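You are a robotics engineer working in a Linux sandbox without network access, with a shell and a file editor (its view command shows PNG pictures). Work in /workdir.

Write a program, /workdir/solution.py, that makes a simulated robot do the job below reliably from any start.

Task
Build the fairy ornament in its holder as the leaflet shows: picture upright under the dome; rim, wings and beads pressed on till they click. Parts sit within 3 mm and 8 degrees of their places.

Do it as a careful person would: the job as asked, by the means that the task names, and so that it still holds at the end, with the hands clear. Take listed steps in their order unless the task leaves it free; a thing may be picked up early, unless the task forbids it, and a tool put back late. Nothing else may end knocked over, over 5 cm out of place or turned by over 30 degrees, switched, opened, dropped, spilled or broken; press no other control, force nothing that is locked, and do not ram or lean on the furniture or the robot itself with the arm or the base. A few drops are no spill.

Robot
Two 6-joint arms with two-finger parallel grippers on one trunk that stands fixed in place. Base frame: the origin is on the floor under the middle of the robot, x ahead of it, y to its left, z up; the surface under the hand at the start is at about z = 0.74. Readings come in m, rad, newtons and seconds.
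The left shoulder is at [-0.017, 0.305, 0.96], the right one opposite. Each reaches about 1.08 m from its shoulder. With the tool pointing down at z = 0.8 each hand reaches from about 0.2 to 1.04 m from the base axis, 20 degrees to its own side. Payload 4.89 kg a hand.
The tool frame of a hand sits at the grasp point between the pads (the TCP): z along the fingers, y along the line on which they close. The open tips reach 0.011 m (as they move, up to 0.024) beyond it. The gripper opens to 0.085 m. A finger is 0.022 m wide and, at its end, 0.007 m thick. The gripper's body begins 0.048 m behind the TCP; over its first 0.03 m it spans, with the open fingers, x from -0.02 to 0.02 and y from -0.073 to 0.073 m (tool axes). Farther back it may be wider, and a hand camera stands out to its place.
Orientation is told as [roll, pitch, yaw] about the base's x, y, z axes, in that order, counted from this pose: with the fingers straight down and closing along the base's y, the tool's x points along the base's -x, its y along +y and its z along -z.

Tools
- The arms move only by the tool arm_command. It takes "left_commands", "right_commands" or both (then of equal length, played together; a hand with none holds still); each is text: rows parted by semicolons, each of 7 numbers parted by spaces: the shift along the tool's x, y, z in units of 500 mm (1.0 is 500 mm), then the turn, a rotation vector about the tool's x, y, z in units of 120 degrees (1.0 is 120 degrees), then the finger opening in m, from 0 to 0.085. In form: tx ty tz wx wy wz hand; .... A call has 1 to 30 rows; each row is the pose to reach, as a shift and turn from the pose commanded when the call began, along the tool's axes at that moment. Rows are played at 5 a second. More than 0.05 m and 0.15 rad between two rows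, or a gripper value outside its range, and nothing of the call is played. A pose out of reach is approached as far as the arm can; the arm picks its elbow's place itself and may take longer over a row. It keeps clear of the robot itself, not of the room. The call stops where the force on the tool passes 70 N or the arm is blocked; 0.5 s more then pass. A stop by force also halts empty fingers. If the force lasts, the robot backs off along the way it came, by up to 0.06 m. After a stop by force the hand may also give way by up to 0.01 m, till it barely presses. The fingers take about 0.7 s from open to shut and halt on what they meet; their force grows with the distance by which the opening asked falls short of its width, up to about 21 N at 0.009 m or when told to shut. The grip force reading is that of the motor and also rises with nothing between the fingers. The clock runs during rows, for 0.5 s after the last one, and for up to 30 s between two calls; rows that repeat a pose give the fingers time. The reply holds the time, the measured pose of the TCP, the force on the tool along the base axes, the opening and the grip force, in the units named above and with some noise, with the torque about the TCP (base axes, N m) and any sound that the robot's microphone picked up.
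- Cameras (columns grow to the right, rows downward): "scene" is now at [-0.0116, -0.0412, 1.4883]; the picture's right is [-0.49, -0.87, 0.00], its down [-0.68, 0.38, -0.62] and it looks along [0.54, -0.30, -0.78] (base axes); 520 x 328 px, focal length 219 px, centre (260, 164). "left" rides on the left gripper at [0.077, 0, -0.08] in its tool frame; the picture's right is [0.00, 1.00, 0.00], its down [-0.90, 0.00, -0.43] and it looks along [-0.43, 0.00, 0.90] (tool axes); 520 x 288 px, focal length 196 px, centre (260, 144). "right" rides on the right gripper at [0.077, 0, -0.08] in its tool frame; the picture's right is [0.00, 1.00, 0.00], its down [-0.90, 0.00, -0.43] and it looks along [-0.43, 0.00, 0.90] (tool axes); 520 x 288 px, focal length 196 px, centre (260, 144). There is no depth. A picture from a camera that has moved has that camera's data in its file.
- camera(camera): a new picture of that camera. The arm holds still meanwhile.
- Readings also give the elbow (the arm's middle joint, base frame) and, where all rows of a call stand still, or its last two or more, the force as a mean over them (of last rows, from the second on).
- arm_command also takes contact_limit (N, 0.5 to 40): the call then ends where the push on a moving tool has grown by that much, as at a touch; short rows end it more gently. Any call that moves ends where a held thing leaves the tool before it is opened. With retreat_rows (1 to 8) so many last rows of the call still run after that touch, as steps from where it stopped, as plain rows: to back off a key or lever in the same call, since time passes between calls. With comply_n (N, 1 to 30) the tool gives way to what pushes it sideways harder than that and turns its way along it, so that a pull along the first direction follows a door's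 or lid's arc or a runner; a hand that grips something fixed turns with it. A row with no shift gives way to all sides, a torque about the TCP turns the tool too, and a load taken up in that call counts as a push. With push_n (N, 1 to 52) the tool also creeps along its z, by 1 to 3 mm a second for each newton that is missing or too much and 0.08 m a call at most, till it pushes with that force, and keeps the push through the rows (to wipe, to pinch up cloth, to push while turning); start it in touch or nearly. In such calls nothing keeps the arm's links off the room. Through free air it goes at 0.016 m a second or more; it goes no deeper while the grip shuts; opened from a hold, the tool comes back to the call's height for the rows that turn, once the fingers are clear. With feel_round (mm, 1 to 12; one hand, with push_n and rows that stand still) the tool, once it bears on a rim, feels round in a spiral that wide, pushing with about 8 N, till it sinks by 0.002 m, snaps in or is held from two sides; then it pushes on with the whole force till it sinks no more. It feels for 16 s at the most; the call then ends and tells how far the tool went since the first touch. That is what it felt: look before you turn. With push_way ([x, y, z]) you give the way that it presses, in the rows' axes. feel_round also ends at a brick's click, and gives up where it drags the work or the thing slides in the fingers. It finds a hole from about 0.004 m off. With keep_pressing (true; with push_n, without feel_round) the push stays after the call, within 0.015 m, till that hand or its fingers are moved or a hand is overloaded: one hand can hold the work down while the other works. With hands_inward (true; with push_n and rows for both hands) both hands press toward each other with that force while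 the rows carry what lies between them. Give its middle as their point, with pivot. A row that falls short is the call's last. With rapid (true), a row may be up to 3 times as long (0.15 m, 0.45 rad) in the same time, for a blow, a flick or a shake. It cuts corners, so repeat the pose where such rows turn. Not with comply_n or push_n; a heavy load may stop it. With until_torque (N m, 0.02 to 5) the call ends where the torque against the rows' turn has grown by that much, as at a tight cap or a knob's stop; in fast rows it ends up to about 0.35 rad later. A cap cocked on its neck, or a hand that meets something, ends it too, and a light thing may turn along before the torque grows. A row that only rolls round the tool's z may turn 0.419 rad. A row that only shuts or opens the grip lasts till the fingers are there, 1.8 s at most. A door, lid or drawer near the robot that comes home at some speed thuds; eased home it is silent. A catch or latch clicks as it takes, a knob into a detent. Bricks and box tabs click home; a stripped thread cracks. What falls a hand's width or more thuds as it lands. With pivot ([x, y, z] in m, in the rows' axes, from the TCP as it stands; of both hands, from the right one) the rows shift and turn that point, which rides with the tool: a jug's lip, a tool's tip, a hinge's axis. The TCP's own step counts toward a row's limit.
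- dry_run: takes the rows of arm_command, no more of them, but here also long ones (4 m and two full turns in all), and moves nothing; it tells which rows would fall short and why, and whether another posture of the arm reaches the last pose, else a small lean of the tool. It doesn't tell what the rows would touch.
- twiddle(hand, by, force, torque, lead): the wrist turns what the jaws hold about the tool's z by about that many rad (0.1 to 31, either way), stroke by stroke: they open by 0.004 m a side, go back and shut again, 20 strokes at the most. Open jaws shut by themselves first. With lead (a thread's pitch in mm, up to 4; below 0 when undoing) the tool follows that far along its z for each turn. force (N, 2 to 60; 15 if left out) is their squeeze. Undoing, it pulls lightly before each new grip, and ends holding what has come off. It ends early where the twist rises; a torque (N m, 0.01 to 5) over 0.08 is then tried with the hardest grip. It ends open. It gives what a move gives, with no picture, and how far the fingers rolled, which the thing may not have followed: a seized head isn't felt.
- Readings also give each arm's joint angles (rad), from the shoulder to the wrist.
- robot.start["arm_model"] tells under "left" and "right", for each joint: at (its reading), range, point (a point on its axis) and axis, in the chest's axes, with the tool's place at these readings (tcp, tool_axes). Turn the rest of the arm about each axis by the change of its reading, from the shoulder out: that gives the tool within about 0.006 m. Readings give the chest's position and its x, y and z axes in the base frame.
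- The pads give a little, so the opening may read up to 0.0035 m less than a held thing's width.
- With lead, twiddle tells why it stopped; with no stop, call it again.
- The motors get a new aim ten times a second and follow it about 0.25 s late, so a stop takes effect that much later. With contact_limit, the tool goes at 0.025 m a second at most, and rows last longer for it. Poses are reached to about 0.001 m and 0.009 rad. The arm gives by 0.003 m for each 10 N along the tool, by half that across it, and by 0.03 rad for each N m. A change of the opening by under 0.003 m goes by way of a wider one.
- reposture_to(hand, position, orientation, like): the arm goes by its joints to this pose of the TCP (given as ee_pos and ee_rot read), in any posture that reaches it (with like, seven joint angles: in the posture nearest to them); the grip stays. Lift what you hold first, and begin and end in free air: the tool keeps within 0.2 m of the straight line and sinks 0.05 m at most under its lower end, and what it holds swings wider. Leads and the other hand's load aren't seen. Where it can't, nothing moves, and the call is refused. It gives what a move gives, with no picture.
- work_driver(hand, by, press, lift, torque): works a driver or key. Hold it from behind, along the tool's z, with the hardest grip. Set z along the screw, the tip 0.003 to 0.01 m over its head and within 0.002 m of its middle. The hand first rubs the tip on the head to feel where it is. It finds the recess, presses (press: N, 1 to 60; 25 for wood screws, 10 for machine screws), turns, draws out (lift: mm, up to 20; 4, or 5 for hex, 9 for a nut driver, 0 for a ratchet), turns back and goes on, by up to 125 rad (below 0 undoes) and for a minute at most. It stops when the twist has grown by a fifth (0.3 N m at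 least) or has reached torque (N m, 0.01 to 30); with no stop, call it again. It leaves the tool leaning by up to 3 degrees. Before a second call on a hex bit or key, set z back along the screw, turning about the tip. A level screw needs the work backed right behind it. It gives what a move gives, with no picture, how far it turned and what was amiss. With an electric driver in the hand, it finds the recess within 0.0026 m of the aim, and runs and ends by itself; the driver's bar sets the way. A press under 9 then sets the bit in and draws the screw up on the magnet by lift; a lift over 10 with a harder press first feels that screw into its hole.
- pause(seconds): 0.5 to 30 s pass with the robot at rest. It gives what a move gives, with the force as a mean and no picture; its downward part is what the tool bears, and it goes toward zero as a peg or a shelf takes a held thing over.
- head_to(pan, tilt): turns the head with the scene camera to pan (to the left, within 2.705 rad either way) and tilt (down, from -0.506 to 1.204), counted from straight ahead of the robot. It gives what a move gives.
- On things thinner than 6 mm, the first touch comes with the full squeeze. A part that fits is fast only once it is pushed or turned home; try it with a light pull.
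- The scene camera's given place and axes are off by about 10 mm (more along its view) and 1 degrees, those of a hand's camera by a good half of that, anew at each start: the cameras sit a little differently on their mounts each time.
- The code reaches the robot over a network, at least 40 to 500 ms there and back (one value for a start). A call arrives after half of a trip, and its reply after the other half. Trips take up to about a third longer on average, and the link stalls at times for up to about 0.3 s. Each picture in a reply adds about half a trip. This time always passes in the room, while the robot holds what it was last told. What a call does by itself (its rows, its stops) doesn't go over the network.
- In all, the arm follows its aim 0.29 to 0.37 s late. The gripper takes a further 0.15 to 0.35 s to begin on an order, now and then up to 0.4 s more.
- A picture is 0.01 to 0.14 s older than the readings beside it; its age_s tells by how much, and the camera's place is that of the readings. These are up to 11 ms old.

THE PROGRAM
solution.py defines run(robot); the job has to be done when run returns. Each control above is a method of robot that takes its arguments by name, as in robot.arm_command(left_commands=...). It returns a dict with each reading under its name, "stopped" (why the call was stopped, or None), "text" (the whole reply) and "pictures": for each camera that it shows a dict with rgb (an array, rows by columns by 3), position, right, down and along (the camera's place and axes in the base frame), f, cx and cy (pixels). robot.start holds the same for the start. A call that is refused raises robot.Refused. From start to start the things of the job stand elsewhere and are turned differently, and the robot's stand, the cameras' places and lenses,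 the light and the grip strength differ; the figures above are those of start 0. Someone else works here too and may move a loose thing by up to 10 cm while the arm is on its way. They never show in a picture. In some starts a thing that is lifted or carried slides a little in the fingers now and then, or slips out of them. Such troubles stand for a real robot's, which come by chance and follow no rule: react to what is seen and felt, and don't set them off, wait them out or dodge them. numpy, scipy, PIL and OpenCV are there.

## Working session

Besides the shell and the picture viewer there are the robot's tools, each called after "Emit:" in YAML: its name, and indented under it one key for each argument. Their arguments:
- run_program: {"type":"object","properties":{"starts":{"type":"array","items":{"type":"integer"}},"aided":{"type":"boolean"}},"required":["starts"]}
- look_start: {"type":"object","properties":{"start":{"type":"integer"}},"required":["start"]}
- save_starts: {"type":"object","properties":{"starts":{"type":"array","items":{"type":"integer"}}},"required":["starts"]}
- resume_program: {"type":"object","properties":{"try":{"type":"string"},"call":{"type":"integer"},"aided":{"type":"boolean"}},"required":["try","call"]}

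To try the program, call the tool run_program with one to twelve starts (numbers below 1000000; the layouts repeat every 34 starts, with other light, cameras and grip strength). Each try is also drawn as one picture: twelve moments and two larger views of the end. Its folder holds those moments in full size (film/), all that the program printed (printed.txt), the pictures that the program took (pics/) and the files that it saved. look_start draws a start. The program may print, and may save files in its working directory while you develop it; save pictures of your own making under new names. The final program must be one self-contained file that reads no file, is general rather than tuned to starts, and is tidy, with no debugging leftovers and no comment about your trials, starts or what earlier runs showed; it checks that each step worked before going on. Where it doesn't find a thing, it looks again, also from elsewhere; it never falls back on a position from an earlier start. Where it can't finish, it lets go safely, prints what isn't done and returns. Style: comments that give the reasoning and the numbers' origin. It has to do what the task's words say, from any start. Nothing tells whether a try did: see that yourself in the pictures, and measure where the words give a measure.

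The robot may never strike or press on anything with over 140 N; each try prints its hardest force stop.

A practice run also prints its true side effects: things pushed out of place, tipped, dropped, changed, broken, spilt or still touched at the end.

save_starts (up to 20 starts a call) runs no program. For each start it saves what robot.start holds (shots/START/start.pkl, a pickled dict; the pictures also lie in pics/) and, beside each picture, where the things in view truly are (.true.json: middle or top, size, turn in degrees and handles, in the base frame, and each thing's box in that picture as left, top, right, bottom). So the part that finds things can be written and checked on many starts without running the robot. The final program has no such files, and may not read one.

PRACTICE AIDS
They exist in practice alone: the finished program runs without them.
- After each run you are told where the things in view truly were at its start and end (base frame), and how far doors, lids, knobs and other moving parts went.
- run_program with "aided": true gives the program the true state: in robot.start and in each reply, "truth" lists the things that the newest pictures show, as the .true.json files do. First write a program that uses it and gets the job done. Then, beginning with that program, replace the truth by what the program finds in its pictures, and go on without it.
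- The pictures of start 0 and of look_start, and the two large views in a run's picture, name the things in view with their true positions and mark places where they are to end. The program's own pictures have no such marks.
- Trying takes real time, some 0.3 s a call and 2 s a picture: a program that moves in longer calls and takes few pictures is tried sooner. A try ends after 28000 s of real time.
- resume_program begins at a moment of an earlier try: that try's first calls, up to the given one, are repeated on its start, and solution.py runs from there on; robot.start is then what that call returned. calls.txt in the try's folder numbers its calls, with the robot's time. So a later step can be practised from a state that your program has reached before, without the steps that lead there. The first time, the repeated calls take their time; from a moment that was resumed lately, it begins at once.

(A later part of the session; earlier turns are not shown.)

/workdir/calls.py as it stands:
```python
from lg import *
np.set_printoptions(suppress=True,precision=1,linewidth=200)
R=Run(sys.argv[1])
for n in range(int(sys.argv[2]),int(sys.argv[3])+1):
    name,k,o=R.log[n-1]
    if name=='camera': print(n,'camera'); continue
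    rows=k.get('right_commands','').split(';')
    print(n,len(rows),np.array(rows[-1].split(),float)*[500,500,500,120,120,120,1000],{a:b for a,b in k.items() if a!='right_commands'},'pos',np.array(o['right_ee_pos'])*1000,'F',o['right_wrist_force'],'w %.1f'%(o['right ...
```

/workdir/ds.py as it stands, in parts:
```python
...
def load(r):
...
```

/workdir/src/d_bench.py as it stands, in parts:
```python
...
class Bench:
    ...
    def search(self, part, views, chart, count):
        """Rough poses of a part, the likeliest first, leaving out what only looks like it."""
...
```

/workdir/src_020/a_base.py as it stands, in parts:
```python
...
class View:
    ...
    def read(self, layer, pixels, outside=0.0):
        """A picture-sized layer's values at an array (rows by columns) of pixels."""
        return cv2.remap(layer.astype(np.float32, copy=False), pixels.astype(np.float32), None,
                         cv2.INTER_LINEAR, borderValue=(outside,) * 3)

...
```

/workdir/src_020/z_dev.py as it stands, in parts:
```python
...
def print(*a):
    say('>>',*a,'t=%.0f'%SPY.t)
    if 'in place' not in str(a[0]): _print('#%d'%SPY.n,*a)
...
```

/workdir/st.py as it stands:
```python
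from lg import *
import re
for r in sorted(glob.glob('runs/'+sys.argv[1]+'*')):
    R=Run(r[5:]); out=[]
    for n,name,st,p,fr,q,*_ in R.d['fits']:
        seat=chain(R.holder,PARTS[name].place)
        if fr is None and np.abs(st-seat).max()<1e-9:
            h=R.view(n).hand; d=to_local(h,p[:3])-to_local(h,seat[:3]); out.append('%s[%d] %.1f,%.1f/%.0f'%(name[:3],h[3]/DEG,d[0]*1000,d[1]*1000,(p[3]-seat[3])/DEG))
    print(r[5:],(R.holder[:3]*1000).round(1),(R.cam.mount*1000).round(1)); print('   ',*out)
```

View /workdir/v/a.png

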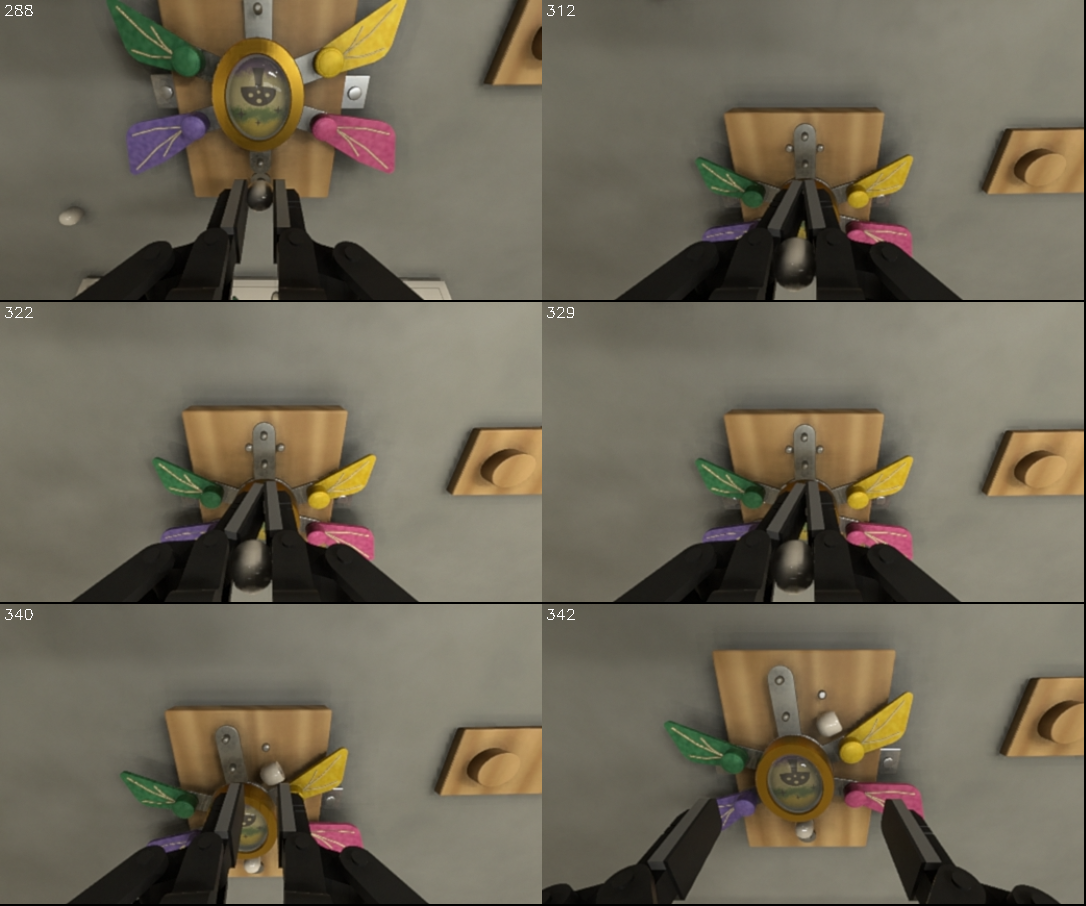

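```bash
cd /workdir && cat > t36.py <<'E'
import glob,re,collections,numpy as np
W=collections.defaultdict(list); H=collections.defaultdict(list); FR=collections.defaultdict(list)
for f in sorted(glob.glob('runs/0[12]*/dev.txt')+glob.glob('runs/0[12]*/*/dev.txt')):
    name=None; w=None; final=None
    for l in open(f):
        l=l.strip()
        m=re.match(r'fit (oval|dome|rim|\w+ wing|[\w ]*bead)',l)
        if m: name=m.group(1).split()[-1]
        m=re.match(r'plan .*final (\w+)',l)
        if m: final=m.group(1)=='True'
        m=re.match(r'pick held .* w ([\d.]+)',l)
        if m: w=float(m.group(1))
        m=re.match(r'lower high (\S+) clicked (\w+) w ([\d.]+)',l)
        if m and w and final:
            W[name].append((round(float(m.group(3))-w,1),f.split('/')[1])); H[name,m.group(2)].append(float(m.group(1)))
        m=re.search(r'first touch: \[(.*?)\](.*)',l)
        if m:
            v=np.array([float(x) for x in m.group(1).split(',')])*1000
            FR[name].append((round(np.hypot(*v[:2]),1),round(v[2],1),'snap' in l,'pop' in l,f.split('/')[1]))
for k,v in W.items(): v.sort(); print(k,len(v),v[:5],v[-3:])
for k,v in H.items(): print(k,len(v),np.percentile(v,[0,2,10,50,90,98,100]).round(1), sorted(v)[:10])
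for k,v in FR.items(): v.sort(); print(k,len(v),v[-6:],[x for x in v if not x[2]][:8])
E
python3 t36.py; grep -l "pop" runs/*/dev.txt
```

```text
oval 40 [(-0.4, '014_start9'), (0.0, '010_start9'), (0.0, '011_start36'), (0.0, '011_start41'), (0.0, '011_start55')] [(0.0, '021_start120'), (0.0, '021_start121'), (0.0, '021_start123')]
dome 38 [(0.0, '010_start9'), (0.0, '011_start36'), (0.0, '011_start41'), (0.0, '011_start55'), (0.0, '011_start57')] [(0.0, '021_start120'), (0.0, '021_start121'), (0.0, '021_start123')]
rim 66 [(-0.5, '015_start40'), (-0.5, '015_start40'), (-0.5, '015_start40'), (-0.5, '015_start40'), (-0.5, '021_start123')] [(0.0, '021_start119'), (0.0, '021_start120'), (0.0, '021_start121')]
wing 136 [(-1.1, '014_start9'), (-0.9, '020_start11'), (-0.8, '012_start62'), (-0.7, '014_start9'), (-0.6, '011_start55')] [(0.0, '021_start123'), (0.0, '021_start123'), (0.0, '021_start123')]
bead 94 [(-2.9, '021_start117'), (-2.9, '021_start117'), (-2.6, '014_start9'), (-2.4, '021_start117'), (-1.7, '014_start9')] [(0.0, '021_start123'), (0.0, '021_start123'), (0.0, '021_start123')]
('oval', 'False') 40 [-1.  -0.5 -0.2  0.1  0.7  4.4  4.5] [-1.0, -0.3, -0.3, -0.3, -0.2, -0.2, -0.1, -0.1, -0.1, -0.1]
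('dome', 'False') 38 [-0.3 -0.3 -0.1  0.1  0.4  1.   1.8] [-0.3, -0.3, -0.2, -0.2, -0.1, -0.1, -0.1, -0.1, -0.1, -0.1]
('rim', 'True') 36 [-0.3 -0.2  0.   0.2  0.8  1.4  1.7] [-0.3, -0.2, -0.1, 0.0, 0.0, 0.0, 0.0, 0.0, 0.0, 0.1]
('wing', 'True') 81 [-0.4 -0.3 -0.2  0.   0.3  0.7  1.3] [-0.4, -0.4, -0.3, -0.3, -0.2, -0.2, -0.2, -0.2, -0.2, -0.2]
('wing', 'False') 55 [ 1.   4.6  5.   5.7  6.9  9.6 10.4] [1.0, 4.6, 4.7, 4.8, 4.9, 5.0, 5.0, 5.0, 5.0, 5.1]
('bead', 'True') 69 [-0.3 -0.3 -0.1  0.   0.3  0.3  0.4] [-0.3, -0.3, -0.2, -0.2, -0.2, -0.2, -0.1, -0.1, -0.1, -0.1]
('bead', 'False') 25 [-3.  -0.8  2.   5.1  6.2  6.8  7.1] [-3.0, 1.5, 1.6, 2.6, 4.6, 4.6, 4.7, 4.8, 4.9, 5.0]
('rim', 'False') 30 [0.  0.1 0.6 5.4 6.3 6.6 6.7] [0.0, 0.1, 0.2, 0.6, 0.9, 1.0, 1.2, 1.5, 5.2, 5.3]
wing 55 [(np.float64(1.9), np.float64(-6.6), True, False, '021_start110'), (np.float64(2.3), np.float64(-6.7), True, False, '021_start117'), (np.float64(2.4), np.float64(-6.7), True, False, '011_start36'), (np.float64(2.6), np.float64(-6.8), True, False, '011_start41'), (np.float64(4.5), np.float64(-6.9), False, False, '011_start86'), (np.float64(4.8), np.float64(-7.2), True, False, '011_start86')] [(np.float64(4.5), np.float64(-6.9), False, False, '011_start86')]
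oval 3 [(np.float64(0.2), np.float64(-0.1), False, False, '011_start36'), (np.float64(2.1), np.float64(-0.7), False, False, '020_start13'), (np.float64(3.2), np.float64(-0.6), False, False, '011_start86')] [(np.float64(0.2), np.float64(-0.1), False, False, '011_start36'), (np.float64(2.1), np.float64(-0.7), False, False, '020_start13'), (np.float64(3.2), np.float64(-0.6), False, False, '011_start86')]
bead 24 [(np.float64(5.2), np.float64(-5.2), False, True, '021_start117'), (np.float64(7.3), np.float64(-7.2), False, False, '014_start9'), (np.float64(7.8), np.float64(-7.6), False, False, '014_start9'), (np.float64(8.1), np.float64(-8.6), False, False, '014_start9'), (np.float64(10.2), np.float64(-3.4), True, False, '021_start117'), (np.float64(12.7), np.float64(-5.8), False, False, '021_start117')] [(np.float64(5.2), np.float64(-5.2), False, True, '021_start117'), (np.float64(7.3), np.float64(-7.2), False, False, '014_start9'), (np.float64(7.8), np.float64(-7.6), False, False, '014_start9'), (np.float64(8.1), np.float64(-8.6), False, False, '014_start9'), (np.float64(12.7), np.float64(-5.8), False, False, '021_start117')]
rim 22 [(np.float64(1.6), np.float64(-0.8), False, False, '015_start40'), (np.float64(1.9), np.float64(-0.3), False, False, '015_start40'), (np.float64(1.9), np.float64(0.3), False, False, '015_start40'), (np.float64(2.0), np.float64(-1.3), False, False, '015_start40'), (np.float64(2.2), np.float64(-1.6), False, False, '015_start40'), (np.float64(2.3), np.float64(-3.7), False, False, '015_start40')] [(np.float64(0.6), np.float64(0.1), False, False, '015_start40'), (np.float64(0.8), np.float64(-1.1), False, False, '015_start40'), (np.float64(1.0), np.float64(-1.4), False, False, '015_start40'), (np.float64(1.0), np.float64(-0.5), False, False, '015_start40'),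 (np.float64(1.1), np.float64(0.0), False, False, '015_start40'), (np.float64(1.1), np.float64(0.1), False, False, '015_start40'), (np.float64(1.3), np.float64(-0.4), False, False, '015_start40'), (np.float64(1.3), np.float64(0.0), False, False, '015_start40')]
dome 1 [(np.float64(1.3), np.float64(-0.5), False, False, '021_start102')] [(np.float64(1.3), np.float64(-0.5), False, False, '021_start102')]
runs/012_start40/dev.txt
runs/021_start117/dev.txt
```

```bash
cd /workdir && cat >> t36.py <<'E'
print([x[0] for x in W['bead']][:14]); print([x[0] for x in W['wing']][:14])
print([ (x[0],x[1],x[2]) for x in FR['bead']])
E
python3 t36.py | tail -3 | sed 's/np.float64//g'; grep -n -B3 -A3 "pop" runs/012_start40/dev.txt | cut -c1-200; grep -nE "^ *(lower|pick|>>)|first touch" runs/014_start9/dev.txt | cut -c1-160 | sed -n '18,60p'
```

```text
[-2.9, -2.9, -2.6, -2.4, -1.7, -0.6, 0.0, 0.0, 0.0, 0.0, 0.0, 0.0, 0.0, 0.0]
[-1.1, -0.9, -0.8, -0.7, -0.6, -0.6, -0.6, -0.5, -0.5, -0.5, -0.5, -0.5, -0.5, -0.5]
[((0.1), (-1.2), True), ((0.1), (-1.0), True), ((0.2), (-0.7), True), ((0.2), (-0.7), True), ((0.2), (-0.7), True), ((0.2), (-0.7), True), ((0.4), (-0.7), True), ((0.4), (-0.7), True), ((0.4), (-0.7), True), ((0.5), (-0.8), True), ((0.5), (-0.7), True), ((0.6), (-0.8), True), ((0.6), (-0.7), True), ((0.7), (-0.8), True), ((0.7), (-0.7), True), ((0.8), (-5.1), True), ((1.0), (-5.4), True), ((1.2), (-5.4), True), ((5.2), (-5.2), False), ((7.3), (-7.2), False), ((7.8), (-7.6), False), ((8.1), (-8.6), False), ((10.2), (-3.4), True), ((12.7), (-5.8), False)]
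80-   fit rim n1 (-0.2 0.0 -23.6|0.1|-0.0 0.1) -> (-1.0 -0.2 -22.6|-0.9|0.2 -0.2) q1.00 [0.1s]
81-    #96 heard: snap; TOUCH
82-   lower high 0.1 clicked True w 55.0 off [-0.1  0.4] [0.0s]
83:    #97 heard: pop
84-  #99 picture
85-   fit rim n1 (659.8 -320.1 761.0|0.0|-0.0 0.0) -> (659.2 -320.2 761.0|-0.7|-0.0 -0.1) q0.87 [0.1s]
86-   shows_on_seat True [0.1s]
159:   lower high 5.7 clicked False w 16.3 off [0.2 0.2] [0.0s]
160:    #157 the right tool went since the first touch: [-0.0004, 0.0004, -0.0054]; heard: snap; stopped in row 3 (right hand): it sank and bears again, or is h
164:>> the purple wing is in place t=1327
185:   pick held (0.0 0.0 -29.6|-284.9|0.1 -0.1) w 15.4 [2.8s]
190:   lower high 0.1 clicked True w 15.4 off [ 0.5 -0.5] [0.0s]
194:>> the yellow wing is in place t=1368
215:   pick held (0.1 0.0 -28.5|-75.1|-0.1 -0.2) w 15.6 [3.2s]
220:   lower high 6.7 clicked False w 14.9 off [ 0.4 -0.3] [0.1s]
221:    #196 the right tool went since the first touch: [0.0002, 0.0004, -0.0008]; heard: snap; stopped in row 3 (right hand): it sank and bears again, or is he
225:>> the green wing is in place t=1413
264:   pick held (-0.5 0.0 -28.4|-0.2|-0.2 -0.0) w 15.3 [2.7s]
269:   lower high 0.1 clicked True w 15.3 off [-0.3 -0.1] [0.0s]
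273:>> the top bead is in place t=1464
312:   pick held (-0.9 0.0 -26.3|-180.0|0.3 -0.0) w 15.0 [8.7s]
314:>> the upper tail bead slipped out of the fingers t=1507
363:   pick held (-12.5 0.0 -26.2|-0.2|0.1 40.0) w 15.0 [4.4s]
368:   lower high 6.2 clicked True w 15.0 off [-0.1 -0.3] [0.0s]
369:>> the upper tail bead didn't come down on the bare table t=1592
371:>> the upper tail bead slipped out of the fingers t=1601
430:   pick held (-10.5 0.0 -25.9|-0.0|-0.2 39.9) w 14.8 [7.1s]
435:   lower high -0.4 clicked True w 14.8 off [-0.2 -0.1] [0.0s]
474:   pick held (0.2 0.0 -27.4|0.1|0.1 -0.0) w 15.4 [3.0s]
479:   lower high -0.1 clicked True w 15.4 off [0.4 0.5] [0.0s]
483:>> the upper tail bead is in place t=1709
522:   pick held (-11.5 0.0 -25.0|0.1|-0.1 39.9) w 15.9 [4.7s]
527:   lower high 4.6 clicked True w 15.9 off [0.  0.2] [0.0s]
586:   pick held (12.7 0.0 -26.3|-180.1|-0.1 -40.0) w 14.9 [6.6s]
590:   lower high -3.8 clicked True w 14.9 off [-0.8  0. ] [0.0s]
668:   pick held (0.8 0.0 -27.7|0.0|-0.2 0.0) w 17.3 [1.9s]
673:   lower high 7.1 clicked False w 17.3 off [-0.2 -1.2] [0.0s]
674:    #391 the right tool went since the first touch: [-0.0053, -0.005, -0.0072]; stopped in row 3 (right hand): it sank and bears again, or is held from two 
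679:   lower high 6.4 clicked False w 16.7 off [ 0.  -0.2] [0.0s]
680:    #401 the right tool went since the first touch: [-0.0061, -0.0054, -0.0086]; stopped in row 3 (right hand): it sank and bears again, or is held from two
685:   lower high 4.6 clicked False w 15.6 off [ 0.9 -0.2] [0.0s]
686:    #407 the right tool went since the first touch: [-0.0078, 0.0002, -0.0076]; stopped in row 3 (right hand): it sank and bears again, or is held from two 
687:>> the lower tail bead didn't go home t=1946
692:   lower high -3.0 clicked False w 14.7 off [-0.3 -0.3] [0.0s]
737:   pick held (11.3 0.0 -26.0|-179.9|0.0 -40.2) w 14.9 [5.1s]
741:   lower high -3.9 clicked False w 14.9 off [ 0.7 -0.5] [0.0s]
849:   pick held (-0.3 0.0 -27.1|0.1|-0.2 -0.0) w 15.6 [1.8s]
854:   lower high 0.0 clicked True w 15.6 off [ 0.9 -0. ] [0.0s]
858:>> the lower tail bead is in place t=2110
```

```bash
cd /workdir && sed -n 60,100p runs/012_start40/dev.txt | cut -c1-170; python3 calls.py 012_start40 92 99 | cut -c1-200; python3 st.py 012 2>&1 | tail -12 | cut -c1-250
```

```text
  #71 picture
   fit dome n1 (-0.4 0.0 -23.6|0.0|0.1 0.3) -> (0.1 -0.1 -23.6|-0.4|0.1 0.2) q0.84 [0.1s]
   fit dome n1 (-0.4 0.0 -23.6|0.0|0.1 0.3) -> (-0.6 0.1 -22.6|1.0|0.1 0.3) q0.84 [0.2s]
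    #74 TOUCH
   lower high -0.1 clicked False w 41.9 off [-0.  -0.2] [0.0s]
  #77 picture
   fit dome n1 (659.8 -320.1 767.0|0.0|-0.0 0.0) -> (660.1 -320.4 767.0|-0.8|-0.0 -0.0) q0.90 [0.1s]
   shows_on_seat True [0.1s]
>> the dome is in place t=154
  #79 picture
   fit rim n1 (834.8 -79.6 740.0|140.0|0.0 0.0) -> (834.1 -78.3 740.4|139.8|1.9 0.1) q1.00 [0.1s]
   plan pick (834.2 -79.2 764.4|-40.2|1.9 0.1) w55 final True put (659.8 -320.1 784.9|0.0|-0.0 0.0) [0.1s]
  #81 picture
   fit rim n2 (834.1 -78.3 740.4|139.8|1.9 0.1) -> (834.0 -79.2 739.3|141.7|-1.8 -0.4) q0.97 [0.1s]
   fit rim n2 (834.0 -79.2 740.0|141.7|0.0 0.0) -> (833.9 -78.8 740.0|140.8|-0.0 -0.0) q0.97 [0.1s]
   fit rim n1 (833.9 -78.8 740.0|140.8|-0.0 -0.0) -> (833.5 -78.7 740.0|140.6|-0.0 -0.0) q1.00 [0.1s]
   plan pick (833.9 -78.8 763.9|-39.2|-0.0 -0.0) w55 final True put (659.8 -320.1 784.9|0.0|-0.0 0.0) [0.1s]
   pick held (-0.2 0.0 -23.6|0.1|-0.0 0.1) w 55.0 [0.9s]
  #89 picture
   fit rim n1 (-0.2 0.0 -23.6|0.1|-0.0 0.1) -> (0.0 -0.2 -23.6|-0.5|0.0 -0.0) q0.91 [0.1s]
   fit rim n1 (-0.2 0.0 -23.6|0.1|-0.0 0.1) -> (-1.0 -0.2 -22.6|-0.9|0.2 -0.2) q1.00 [0.1s]
    #96 heard: snap; TOUCH
   lower high 0.1 clicked True w 55.0 off [-0.1  0.4] [0.0s]
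    #97 heard: pop
  #99 picture
   fit rim n1 (659.8 -320.1 761.0|0.0|-0.0 0.0) -> (659.2 -320.2 761.0|-0.7|-0.0 -0.1) q0.87 [0.1s]
   shows_on_seat True [0.1s]
>> the rim is in place t=197
  #101 picture
   fit pink wing n1 (693.3 -466.6 740.0|190.0|0.0 0.0) -> (690.9 -466.1 738.2|193.9|-0.8 0.1) q0.99 [0.1s]
   fit pink wing n1 (690.3 -520.6 740.0|30.0|0.0 0.0) -> (693.8 -524.6 738.7|31.9|-4.5 31.0) q0.33 [0.1s]
   fit pink wing n1 (670.8 -532.6 740.0|0.0|0.0 0.0) -> (670.6 -531.6 740.9|-1.6|2.5 -2.9) q0.29 [0.1s]
   plan pick (691.0 -465.7 767.5|88.9|-0.8 0.1) w16 final True put (677.9 -277.6 790.2|-105.0|-0.0 0.0) [0.9s]
  #103 picture
   fit pink wing n2 (690.9 -466.1 738.2|193.9|-0.8 0.1) -> (690.6 -465.5 739.5|194.1|-1.1 1.0) q0.98 [0.2s]
   fit pink wing n2 (690.6 -465.5 740.0|194.1|0.0 0.0) -> (690.6 -465.6 740.0|194.0|-0.0 0.0) q0.98 [0.1s]
   fit pink wing n1 (690.6 -465.6 740.0|194.0|-0.0 0.0) -> (690.7 -465.2 740.0|193.9|-0.0 0.0) q0.99 [0.1s]
   plan pick (690.6 -465.6 769.2|89.0|-0.0 0.0) w16 final True put (677.9 -277.6 790.2|-105.0|-0.0 0.0) [1.2s]
   pick held (0.6 0.0 -29.2|-255.2|0.1 -0.1) w 15.2 [3.0s]
    #110 stopped in row 9 (right hand): the held thing left the tool; the commanded pose is now the measured one
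>> the pink wing slipped out of the fingers t=221
92 2 [-0.6 -0.2  0.2  0.   0.   0.   0. ] {} pos [ 660.2 -320.4  796.4] F [0.6, 0.2, -0.5] w 55.0 
93 2 [ 0.4  0.3 -0.2  0.   0.   0.   0. ] {} pos [ 660.2 -320.3  796.4] F [-0.4, 0.1, -0.3] w 55.0 
94 2 [ 0.4  0.2 -0.2  0.   0.   0.   0. ] {} pos [ 659.4 -319.7  796.4] F [0.6, 0.9, -0.2] w 55.0 
95 2 [-0.4 -0.4 -0.2  0.   0.   0.   0. ] {} pos [ 659.4 -319.8  796.3] F [-0.1, -0.3, -1.4] w 55.0 
96 18 [ 0.  0. 16.  0.  0.  0.  0.] {'contact_limit': 4} pos [ 659.7 -319.7  784.7] F [0.4, -0.3, 0.1] w 55.0 stopped in row 17 (right hand): the force on the tool change
97 3 [ 0.  0.  0.  0.  0.  0. 62.] {} pos [ 659.7 -319.7  784.7] F [-0.7, 0.7, 0.6] w 62.2 
98 7 [ -0.1   0.  -35.    0.    0.    0.   62. ] {} pos [ 659.5 -319.9  819.4] F [-0.7, -0.2, -0.7] w 62.2 
99 camera
012_start51 [ 759.9 -370.   757.8] [  4.    2.4  -3.8   8.4 -11.2  -0.1]
    ova[0] 0.8,0.1/-0 dom[0] 0.7,0.1/-0 rim[0] 0.4,0.4/-1 pin[-104] 0.8,-0.1/1 pur[106] 1.0,-0.3/-4 yel[-60] 1.0,-0.6/0 gre[75] 1.6,-0.2/1 top[0] 0.6,-0.1/-0 upp[0] 1.0,-0.3/0 low[0] 0.9,-0.0/-0
012_start55 [ 860.3 -319.9  758.2] [ 2.1  1.  13.5 -7.1  1.6  4.4]
    ova[0] 0.9,-0.0/-0 dom[0] -0.1,0.7/-0 rim[0] -0.5,0.0/-0 pin[-104] 0.7,-0.1/5 pur[104] 1.0,-0.4/-1 yel[-60] 0.6,0.1/0 gre[74] 1.4,-0.1/-0 top[0] 0.7,0.1/-0 upp[0] 1.3,0.2/-0 low[0] 0.9,0.3/0
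012_start62 [ 709.8 -320.   757.6] [  8.2   0.  -12.2  -2.1  -6.5 -11.2]
    ova[0] -0.2,-0.1/-2 dom[0] 0.2,0.6/0 rim[0] -0.0,0.3/-1 pin[45] 0.1,0.0/-0 pur[117] 1.1,-0.6/3 yel[-60] 1.0,0.3/0 gre[61] 1.2,0.3/-0 top[0] 0.6,-0.1/0 upp[0] 1.4,0.1/0 low[0] 1.1,-0.4/-0
012_start65 [ 759.8 -320.3  757.8] [ -2.9   3.1   5.5  -3.6 -13.1  -3.8]
    ova[-1] -0.2,0.2/-1 dom[0] -0.4,-0.1/0 rim[0] -0.3,0.1/-0 pin[-104] 0.8,-0.1/0 pur[117] 0.8,-0.1/2 yel[-74] 1.0,0.0/-0 gre[62] 0.9,0.1/-3 top[0] 0.8,-0.1/0 upp[0] 1.2,-0.2/-0 low[0] 1.2,-0.3/0
012_start73 [ 709.8 -370.   757.7] [-2.6  3.3 -7.3  1.3  5.9  4. ]
    ova[0] -0.7,-0.3/-0 dom[0] -0.0,-0.1/-0
012_start99 [ 759.6 -320.1  757.8] [-0.8  1.7 -1.6 -9.4 -2.9 -3. ]
    ova[0] -1.0,-0.5/1 dom[0] 0.6,0.5/-1 rim[0] -0.0,0.2/-1 pin[-105] 1.0,0.5/0 pur[120] 0.9,-0.4/1 yel[-75] 0.8,0.1/-1 gre[60] 1.2,-0.2/-1 top[0] 1.0,-0.3/0 upp[0] 1.7,-0.1/0 low[0] 1.2,0.4/0
```

```bash
cd /workdir && cat ed.py && cat x_stress.py x_truth.py && python3 - <<'E'
import pickle,glob,re,collections
c=collections.Counter()
for f in glob.glob('runs/02*/log.pkl')+glob.glob('runs/012_start40/log.pkl'):
    d=pickle.load(open(f,'rb'))
    for n,k,o in d['log']:
        for l in o['text'].split('\n'):
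            if 'heard' in l or 'pop' in l: c[l[:80]]+=1
print(c); print([k for k in o if k!='pictures'])
E
```

```text
def sub(f,*pairs):
    s=open(f).read()
    for a,b in zip(pairs[::2],pairs[1::2]):
        assert s.count(a)==1,(f,a,s.count(a)); s=s.replace(a,b)
    open(f,'w').write(s)
def between(f,a,b,new):
    s=open(f).read(); i=s.index(a); j=s.index(b,i); open(f,'w').write(s[:i]+new+s[j:])
A,B,C,D,E,Z=['src/%s.py'%n for n in('a_base','b_holder','c_parts','d_bench','e_job','z_dev')]

_play=Hand.play; DROPS=collections.Counter(); RNG=None; RATE=dict(wing=0,bead=1,oval=.7,dome=0,rim=0); NEAR=.1; MOST=3
def play(h,path,options):
    global RNG
    if RNG is None: RNG=np.random.default_rng(int(abs(h.pose[0])*1e6))
    j=JOB
    if (h.side=='right' and j.load and not options and len(path)>3 and not j.load[0].righting and DROPS[j.load[0].name]<MOST
            and distance(path[-1],j.bench.seat(j.load[0]))<.015):
        DROPS[j.load[0].name]+=1
        if RNG.random()>RATE[j.load[0].name.split()[-1]]: return _play(h,path,options)
        d=RNG.uniform(-.02,NEAR); k=next((i for i,p in enumerate(path) if distance(p,path[-1])<d),len(path)-3)+1
        path=(path+path[-1:]*6)[:k+4]; tool=axes(h.aim)@TOOL; rows=[]
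        for i,p in enumerate(path):
            shift=(p[:3]-h.aim[:3])@tool/.5; turn=Rotation.from_matrix(tool.T@axes(p)@TOOL).as_rotvec()/(120*DEG)
            rows.append(' '.join('%.6f'%v for v in(*shift,*turn,0 if i<k-2 else h.width+.002)))
        h.reply=h.robot.arm_command(right_commands='; '.join(rows)); h.aim=path[-1]; h.aim=h.pose
        say('   FORCED DROP'); _play(h,[h.aim]*5,{})
        return False
    return _play(h,path,options)
Hand.play=play
_handle=Job.handle
def handle(s,part,to_seat):
    try: _handle(s,part,to_seat)
    except Trouble as t:
        if 'bead' not in part.name: raise
        print('SKIP',t); s.lying.setdefault(part.name,pose())
Job.handle=handle; ATTEMPTS=8
_sight=Job.sight
def sight(s,part,view,guess):
    r=_sight(s,part,view,guess)
    if not r and part.name in s.disturbed and distance(guess,s.bench.holder)<.1:
        T=[t for t in LOG[-1][2].get('truth',[]) if t['name'][-3:]==part.name[-3:] and ('wing' not in part.name or t['name']==part.name)]
        say('   UNSEEN #%d'%SPY.n,[(((np.array(t['centre'])-s.bench.holder[:3])*1000).round().tolist(),t['tilt']) for t in T])
    return r
Job.sight=sight

def tr(part,p):
    T=[t for t in LOG[-1][2].get('truth',[]) if t['name'][-3:]==part.name[-3:] and ('wing' not in part.name or t['name']==part.name)]
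    t=min(T,key=lambda t:distance(np.array(t['centre']),p),default=None); return t and 'true tilt %d z %.0f off %.0f'%(t['tilt'],t['centre'][2]*1000,1000*distance(np.array(t['centre']),to_world(p,(np.vstack(part.solids).min(0)+np.vstack(part.solids).max(0))/2)))
spy(Job,'find',lambda s,r,part:r and '%s T%.0f %s %s'%(part.name,r[0].righting/DEG,show(r[2]),tr(r[0],r[2])))
Counter({'heard: snap': 116, 'heard: pop': 2})
['stopped', 'text', 't', 'left_ee_pos', 'left_ee_rot', 'left_wrist_force', 'left_torque', 'left_gripper_width', 'left_grip_force', 'left_joint angles', 'left_elbow', 'right_ee_pos', 'right_ee_rot', 'right_wrist_force', 'right_torque', 'right_gripper_width', 'right_grip_force', 'right_joint angles', 'right_elbow', "right joints allow a turn about the tool's z of", 'chest position', 'chest axes', 'head pan, tilt']
```

```bash
cd /workdir && cat > t37.py <<'E'
import glob,re,collections,numpy as np
S=collections.defaultdict(list)
for f in sorted(glob.glob('runs/01[5-9]*/dev.txt')+glob.glob('runs/02*/dev.txt')):
    L=open(f).read().split('\n')
    for i,l in enumerate(L):
        if 'shows_on_seat' in l:
            m=re.search(r'fit ([\w ]+?) n1 \((.*?)\) -> \((.*?)\) q([\d.]+)',L[i-1])
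            if not m: continue
            a,b=[np.array([float(x) for x in re.split('[ |]',m.group(k))]) for k in(2,3)]
            S[m.group(1).split()[-1]].append((float(m.group(4)),round(np.hypot(*(a-b)[:2]),1),round(b[3]-a[3],1)))
            if 'False' in l: print(f,m.group(1),S[m.group(1).split()[-1]][-1])
for k,v in S.items():
    v=np.array(v); print(k,len(v),np.percentile(v[:,0],[0,5,50]),np.percentile(v[:,1],[50,95,100]),np.percentile(v[:,2],[0,5,50,95,100]))
E
python3 t37.py | sed 's/np.float64//g'
```

```text
runs/021_start117/dev.txt upper tail bead (0.45, (5.1), (0.0))
runs/021_start117/dev.txt upper tail bead (0.36, (7.5), (-0.0))
oval 24 [0.41   0.4215 0.485 ] [0.6  1.44 1.6 ] [-2.5   -2.085 -0.8   -0.2    0.4  ]
dome 23 [0.86 0.92 0.97] [0.8  1.28 1.4 ] [-0.8 -0.7  0.   0.4  0.5]
rim 22 [0.8    0.8505 0.91  ] [0.3   0.695 0.8  ] [-1.6  -1.19 -0.3   0.95  1.  ]
wing 80 [0.85  0.929 0.98 ] [1.  1.6 1.8] [-3.8   -2.51  -0.1    3.405  4.4  ]
bead 53 [0.36  0.922 1.   ] [1.4  2.28 7.5 ] [-0.1  -0.1   0.    0.04  0.1 ]
```

```bash
cd /workdir && cat > t38.py <<'E'
import glob,re,collections,numpy as np
def P(s): return np.array([float(x) for x in re.split('[ |]',s)])
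rows=[]
for f in sorted(glob.glob('runs/01[2-9]*/dev.txt')+glob.glob('runs/02*/dev.txt')):
    L=open(f).read().split('\n')
    for i,l in enumerate(L):
        if 'shows_on_seat True' in l and 'wing' in L[i-1]:
            m=re.search(r'fit ([\w ]+?) n1 \((.*?)\) -> \((.*?)\) q([\d.]+)',L[i-1])
            j=max(k for k in range(i) if 'pick held' in L[k])
            held=P(re.search(r'\((.*?)\)',L[j]).group(1)); w0=float(re.search(r'w ([\d.]+)',L[j]).group(1))
            F=[re.search(r'-> \((.*?)\) q([\d.]+)',x) for x in L[j:i-1] if 'fit ' in x]
            lo=[x for x in L[j:i] if 'lower high' in x]
            if len(F)<2: continue
            st,sl=P(F[-2].group(1)),P(F[-1].group(1))
            rows.append((P(m.group(3))[3]-P(m.group(2))[3],f.split('/')[1],m.group(1)[:4],held[3],st[3]-held[3],F[-2].group(2),sl[3]-held[3],F[-1].group(2),np.round((st-held)[:3],1),np.round((sl-held)[[0,2,4,5]],1),lo[-1].split()[2],float(lo[-1].split()[6])-w0))
rows.sort(key=lambda r:-abs(r[0]))
for r in rows[:22]: print('%5.1f %s %s held %.0f steady %.1f q%s slid %.1f q%s %s %s high %s dw %.1f'%r)
for c in('pink','purp','yell','gree'):
    v=np.array([r[0] for r in rows if r[2]==c]); print(c,len(v),v.mean().round(1),v.std().round(1), np.mean([r[4] for r in rows if r[2]==c]).round(1))
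for name,sel in(('direct',lambda r:float(r[10])<2),('felt',lambda r:float(r[10])>2)):
    v=np.array([r[0] for r in rows if sel(r)]); print(name,len(v),v.std().round(1))
E
python3 t38.py
```

```text
  4.7 012_start55 pink held -256 steady -0.2 q0.97 slid 0.5 q0.99 [ 0.6 -0.2  0. ] [ 0.4 -0.6  0.   3. ] high 7.0 dw 0.0
  4.4 021_start119 pink held -255 steady 0.4 q0.98 slid 1.1 q1.00 [ 0.5 -0.2  0. ] [ 0.2 -0.1  0.   2.3] high 5.5 dw 0.0
 -4.2 012_start51 purp held -105 steady -2.4 q0.94 slid -1.8 q0.95 [-0.4 -0.6  0. ] [-0.5  1.4  0.  -2.9] high 4.6 dw -0.4
  4.0 021_start119 yell held -300 steady 1.6 q0.98 slid 1.3 q1.00 [0.1 0.4 0. ] [-0.2  0.1  0.2  1.7] high -0.1 dw -0.3
  3.8 021_start116 pink held -255 steady 0.3 q1.00 slid 1.1 q1.00 [ 0.1 -0.4  0. ] [-0.1 -0.3  0.   3.1] high 6.4 dw 0.0
 -3.8 021_start120 pink held -240 steady -0.3 q0.97 slid -0.2 q0.97 [ 0.2 -0.1  0.1] [ 0.   0.2 -0.1  1.8] high 5.8 dw 0.0
  3.5 021_start110 purp held -120 steady -0.6 q0.99 slid -0.6 q0.99 [0.2 0.1 0. ] [ 0.1  0.1 -0.1  0.5] high 5.9 dw -0.3
  3.4 021_start117 gree held -75 steady -0.4 q0.94 slid -0.1 q0.91 [ 0.8 -0.4  0. ] [ 0.8 -0.5  0.   1.2] high 6.9 dw 0.0
 -3.3 012_start65 gree held -60 steady -5.8 q0.98 slid -5.4 q0.96 [ 0.5 -0.4 -0.1] [ 0.6 -1.3 -0.2  1.9] high 0.7 dw -0.5
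 -3.3 014_start9 pink held -240 steady -5.9 q0.98 slid -5.7 q0.98 [ 0.  -0.1  0. ] [ 0.  -0.1 -0.1  1. ] high 4.8 dw -1.1
 -3.2 020_start44 yell held -285 steady -5.3 q0.96 slid -5.6 q1.00 [0.8 0.2 0. ] [0.5 0.9 0.2 0.2] high -0.1 dw -0.4
  3.2 021_start117 pink held -255 steady 0.9 q0.99 slid 1.2 q1.00 [ 0.2 -0.2  0. ] [ 0.1 -0.1  0.   1.6] high 5.6 dw 0.0
  3.1 020_start13 yell held -300 steady 1.2 q0.99 slid 1.0 q0.99 [0.5 0.1 0. ] [0.2 0.3 0.2 0.9] high -0.1 dw -0.5
 -3.1 021_start102 yell held -105 steady -5.1 q1.00 slid -5.8 q1.00 [ 0.2 -0.   0. ] [0.2 0.  0.  0.3] high -0.3 dw -0.4
  3.1 021_start119 gree held -75 steady 4.8 q0.97 slid 5.1 q0.94 [ 0.5 -0.5  0. ] [ 1.  -0.9  0.2  0. ] high 5.8 dw -0.4
  2.9 012_start62 purp held -120 steady 4.9 q0.90 slid 4.8 q0.91 [0.4 0.2 0.1] [ 0.1  0.6 -0.1  0.4] high 5.9 dw -0.8
 -2.8 012_start48 purp held -105 steady 0.2 q0.92 slid 0.1 q0.92 [0.2 0.2 0. ] [ 0.3 -0.1  0.2  0.5] high 5.7 dw 0.0
 -2.7 021_start123 gree held -60 steady -4.0 q0.96 slid -4.0 q0.97 [ 0.8 -0.2  0. ] [ 1.2 -1.2 -0.2  0.7] high 0.4 dw 0.0
 -2.5 021_start107 purp held -105 steady -3.7 q0.99 slid -3.8 q0.99 [0.8 0.3 0. ] [ 0.8 -0.3  0.   0.7] high -0.1 dw 0.0
  2.3 021_start121 pink held -255 steady 5.3 q1.00 slid 5.1 q0.99 [0.4 0.1 0. ] [ 0.6 -0.5 -0.1 -1.3] high 0.3 dw -0.2
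 -2.2 021_start123 purp held -105 steady -3.9 q0.89 slid -3.9 q0.90 [0.3 0.2 0. ] [ 0.3  0.  -0.1  0.1] high 0.1 dw 0.0
 -2.0 015_start73 pink held -240 steady -0.6 q0.99 slid -0.5 q1.00 [ 0.4 -0.1  0. ] [ 0.2 -0.1  0.   1.5] high 5.4 dw 0.0
pink 27 0.5 1.9 0.1
purp 27 -0.2 1.6 0.2
yell 27 0.2 1.4 0.4
gree 27 -0.1 1.3 -0.3
direct 61 1.3
felt 47 1.9
```

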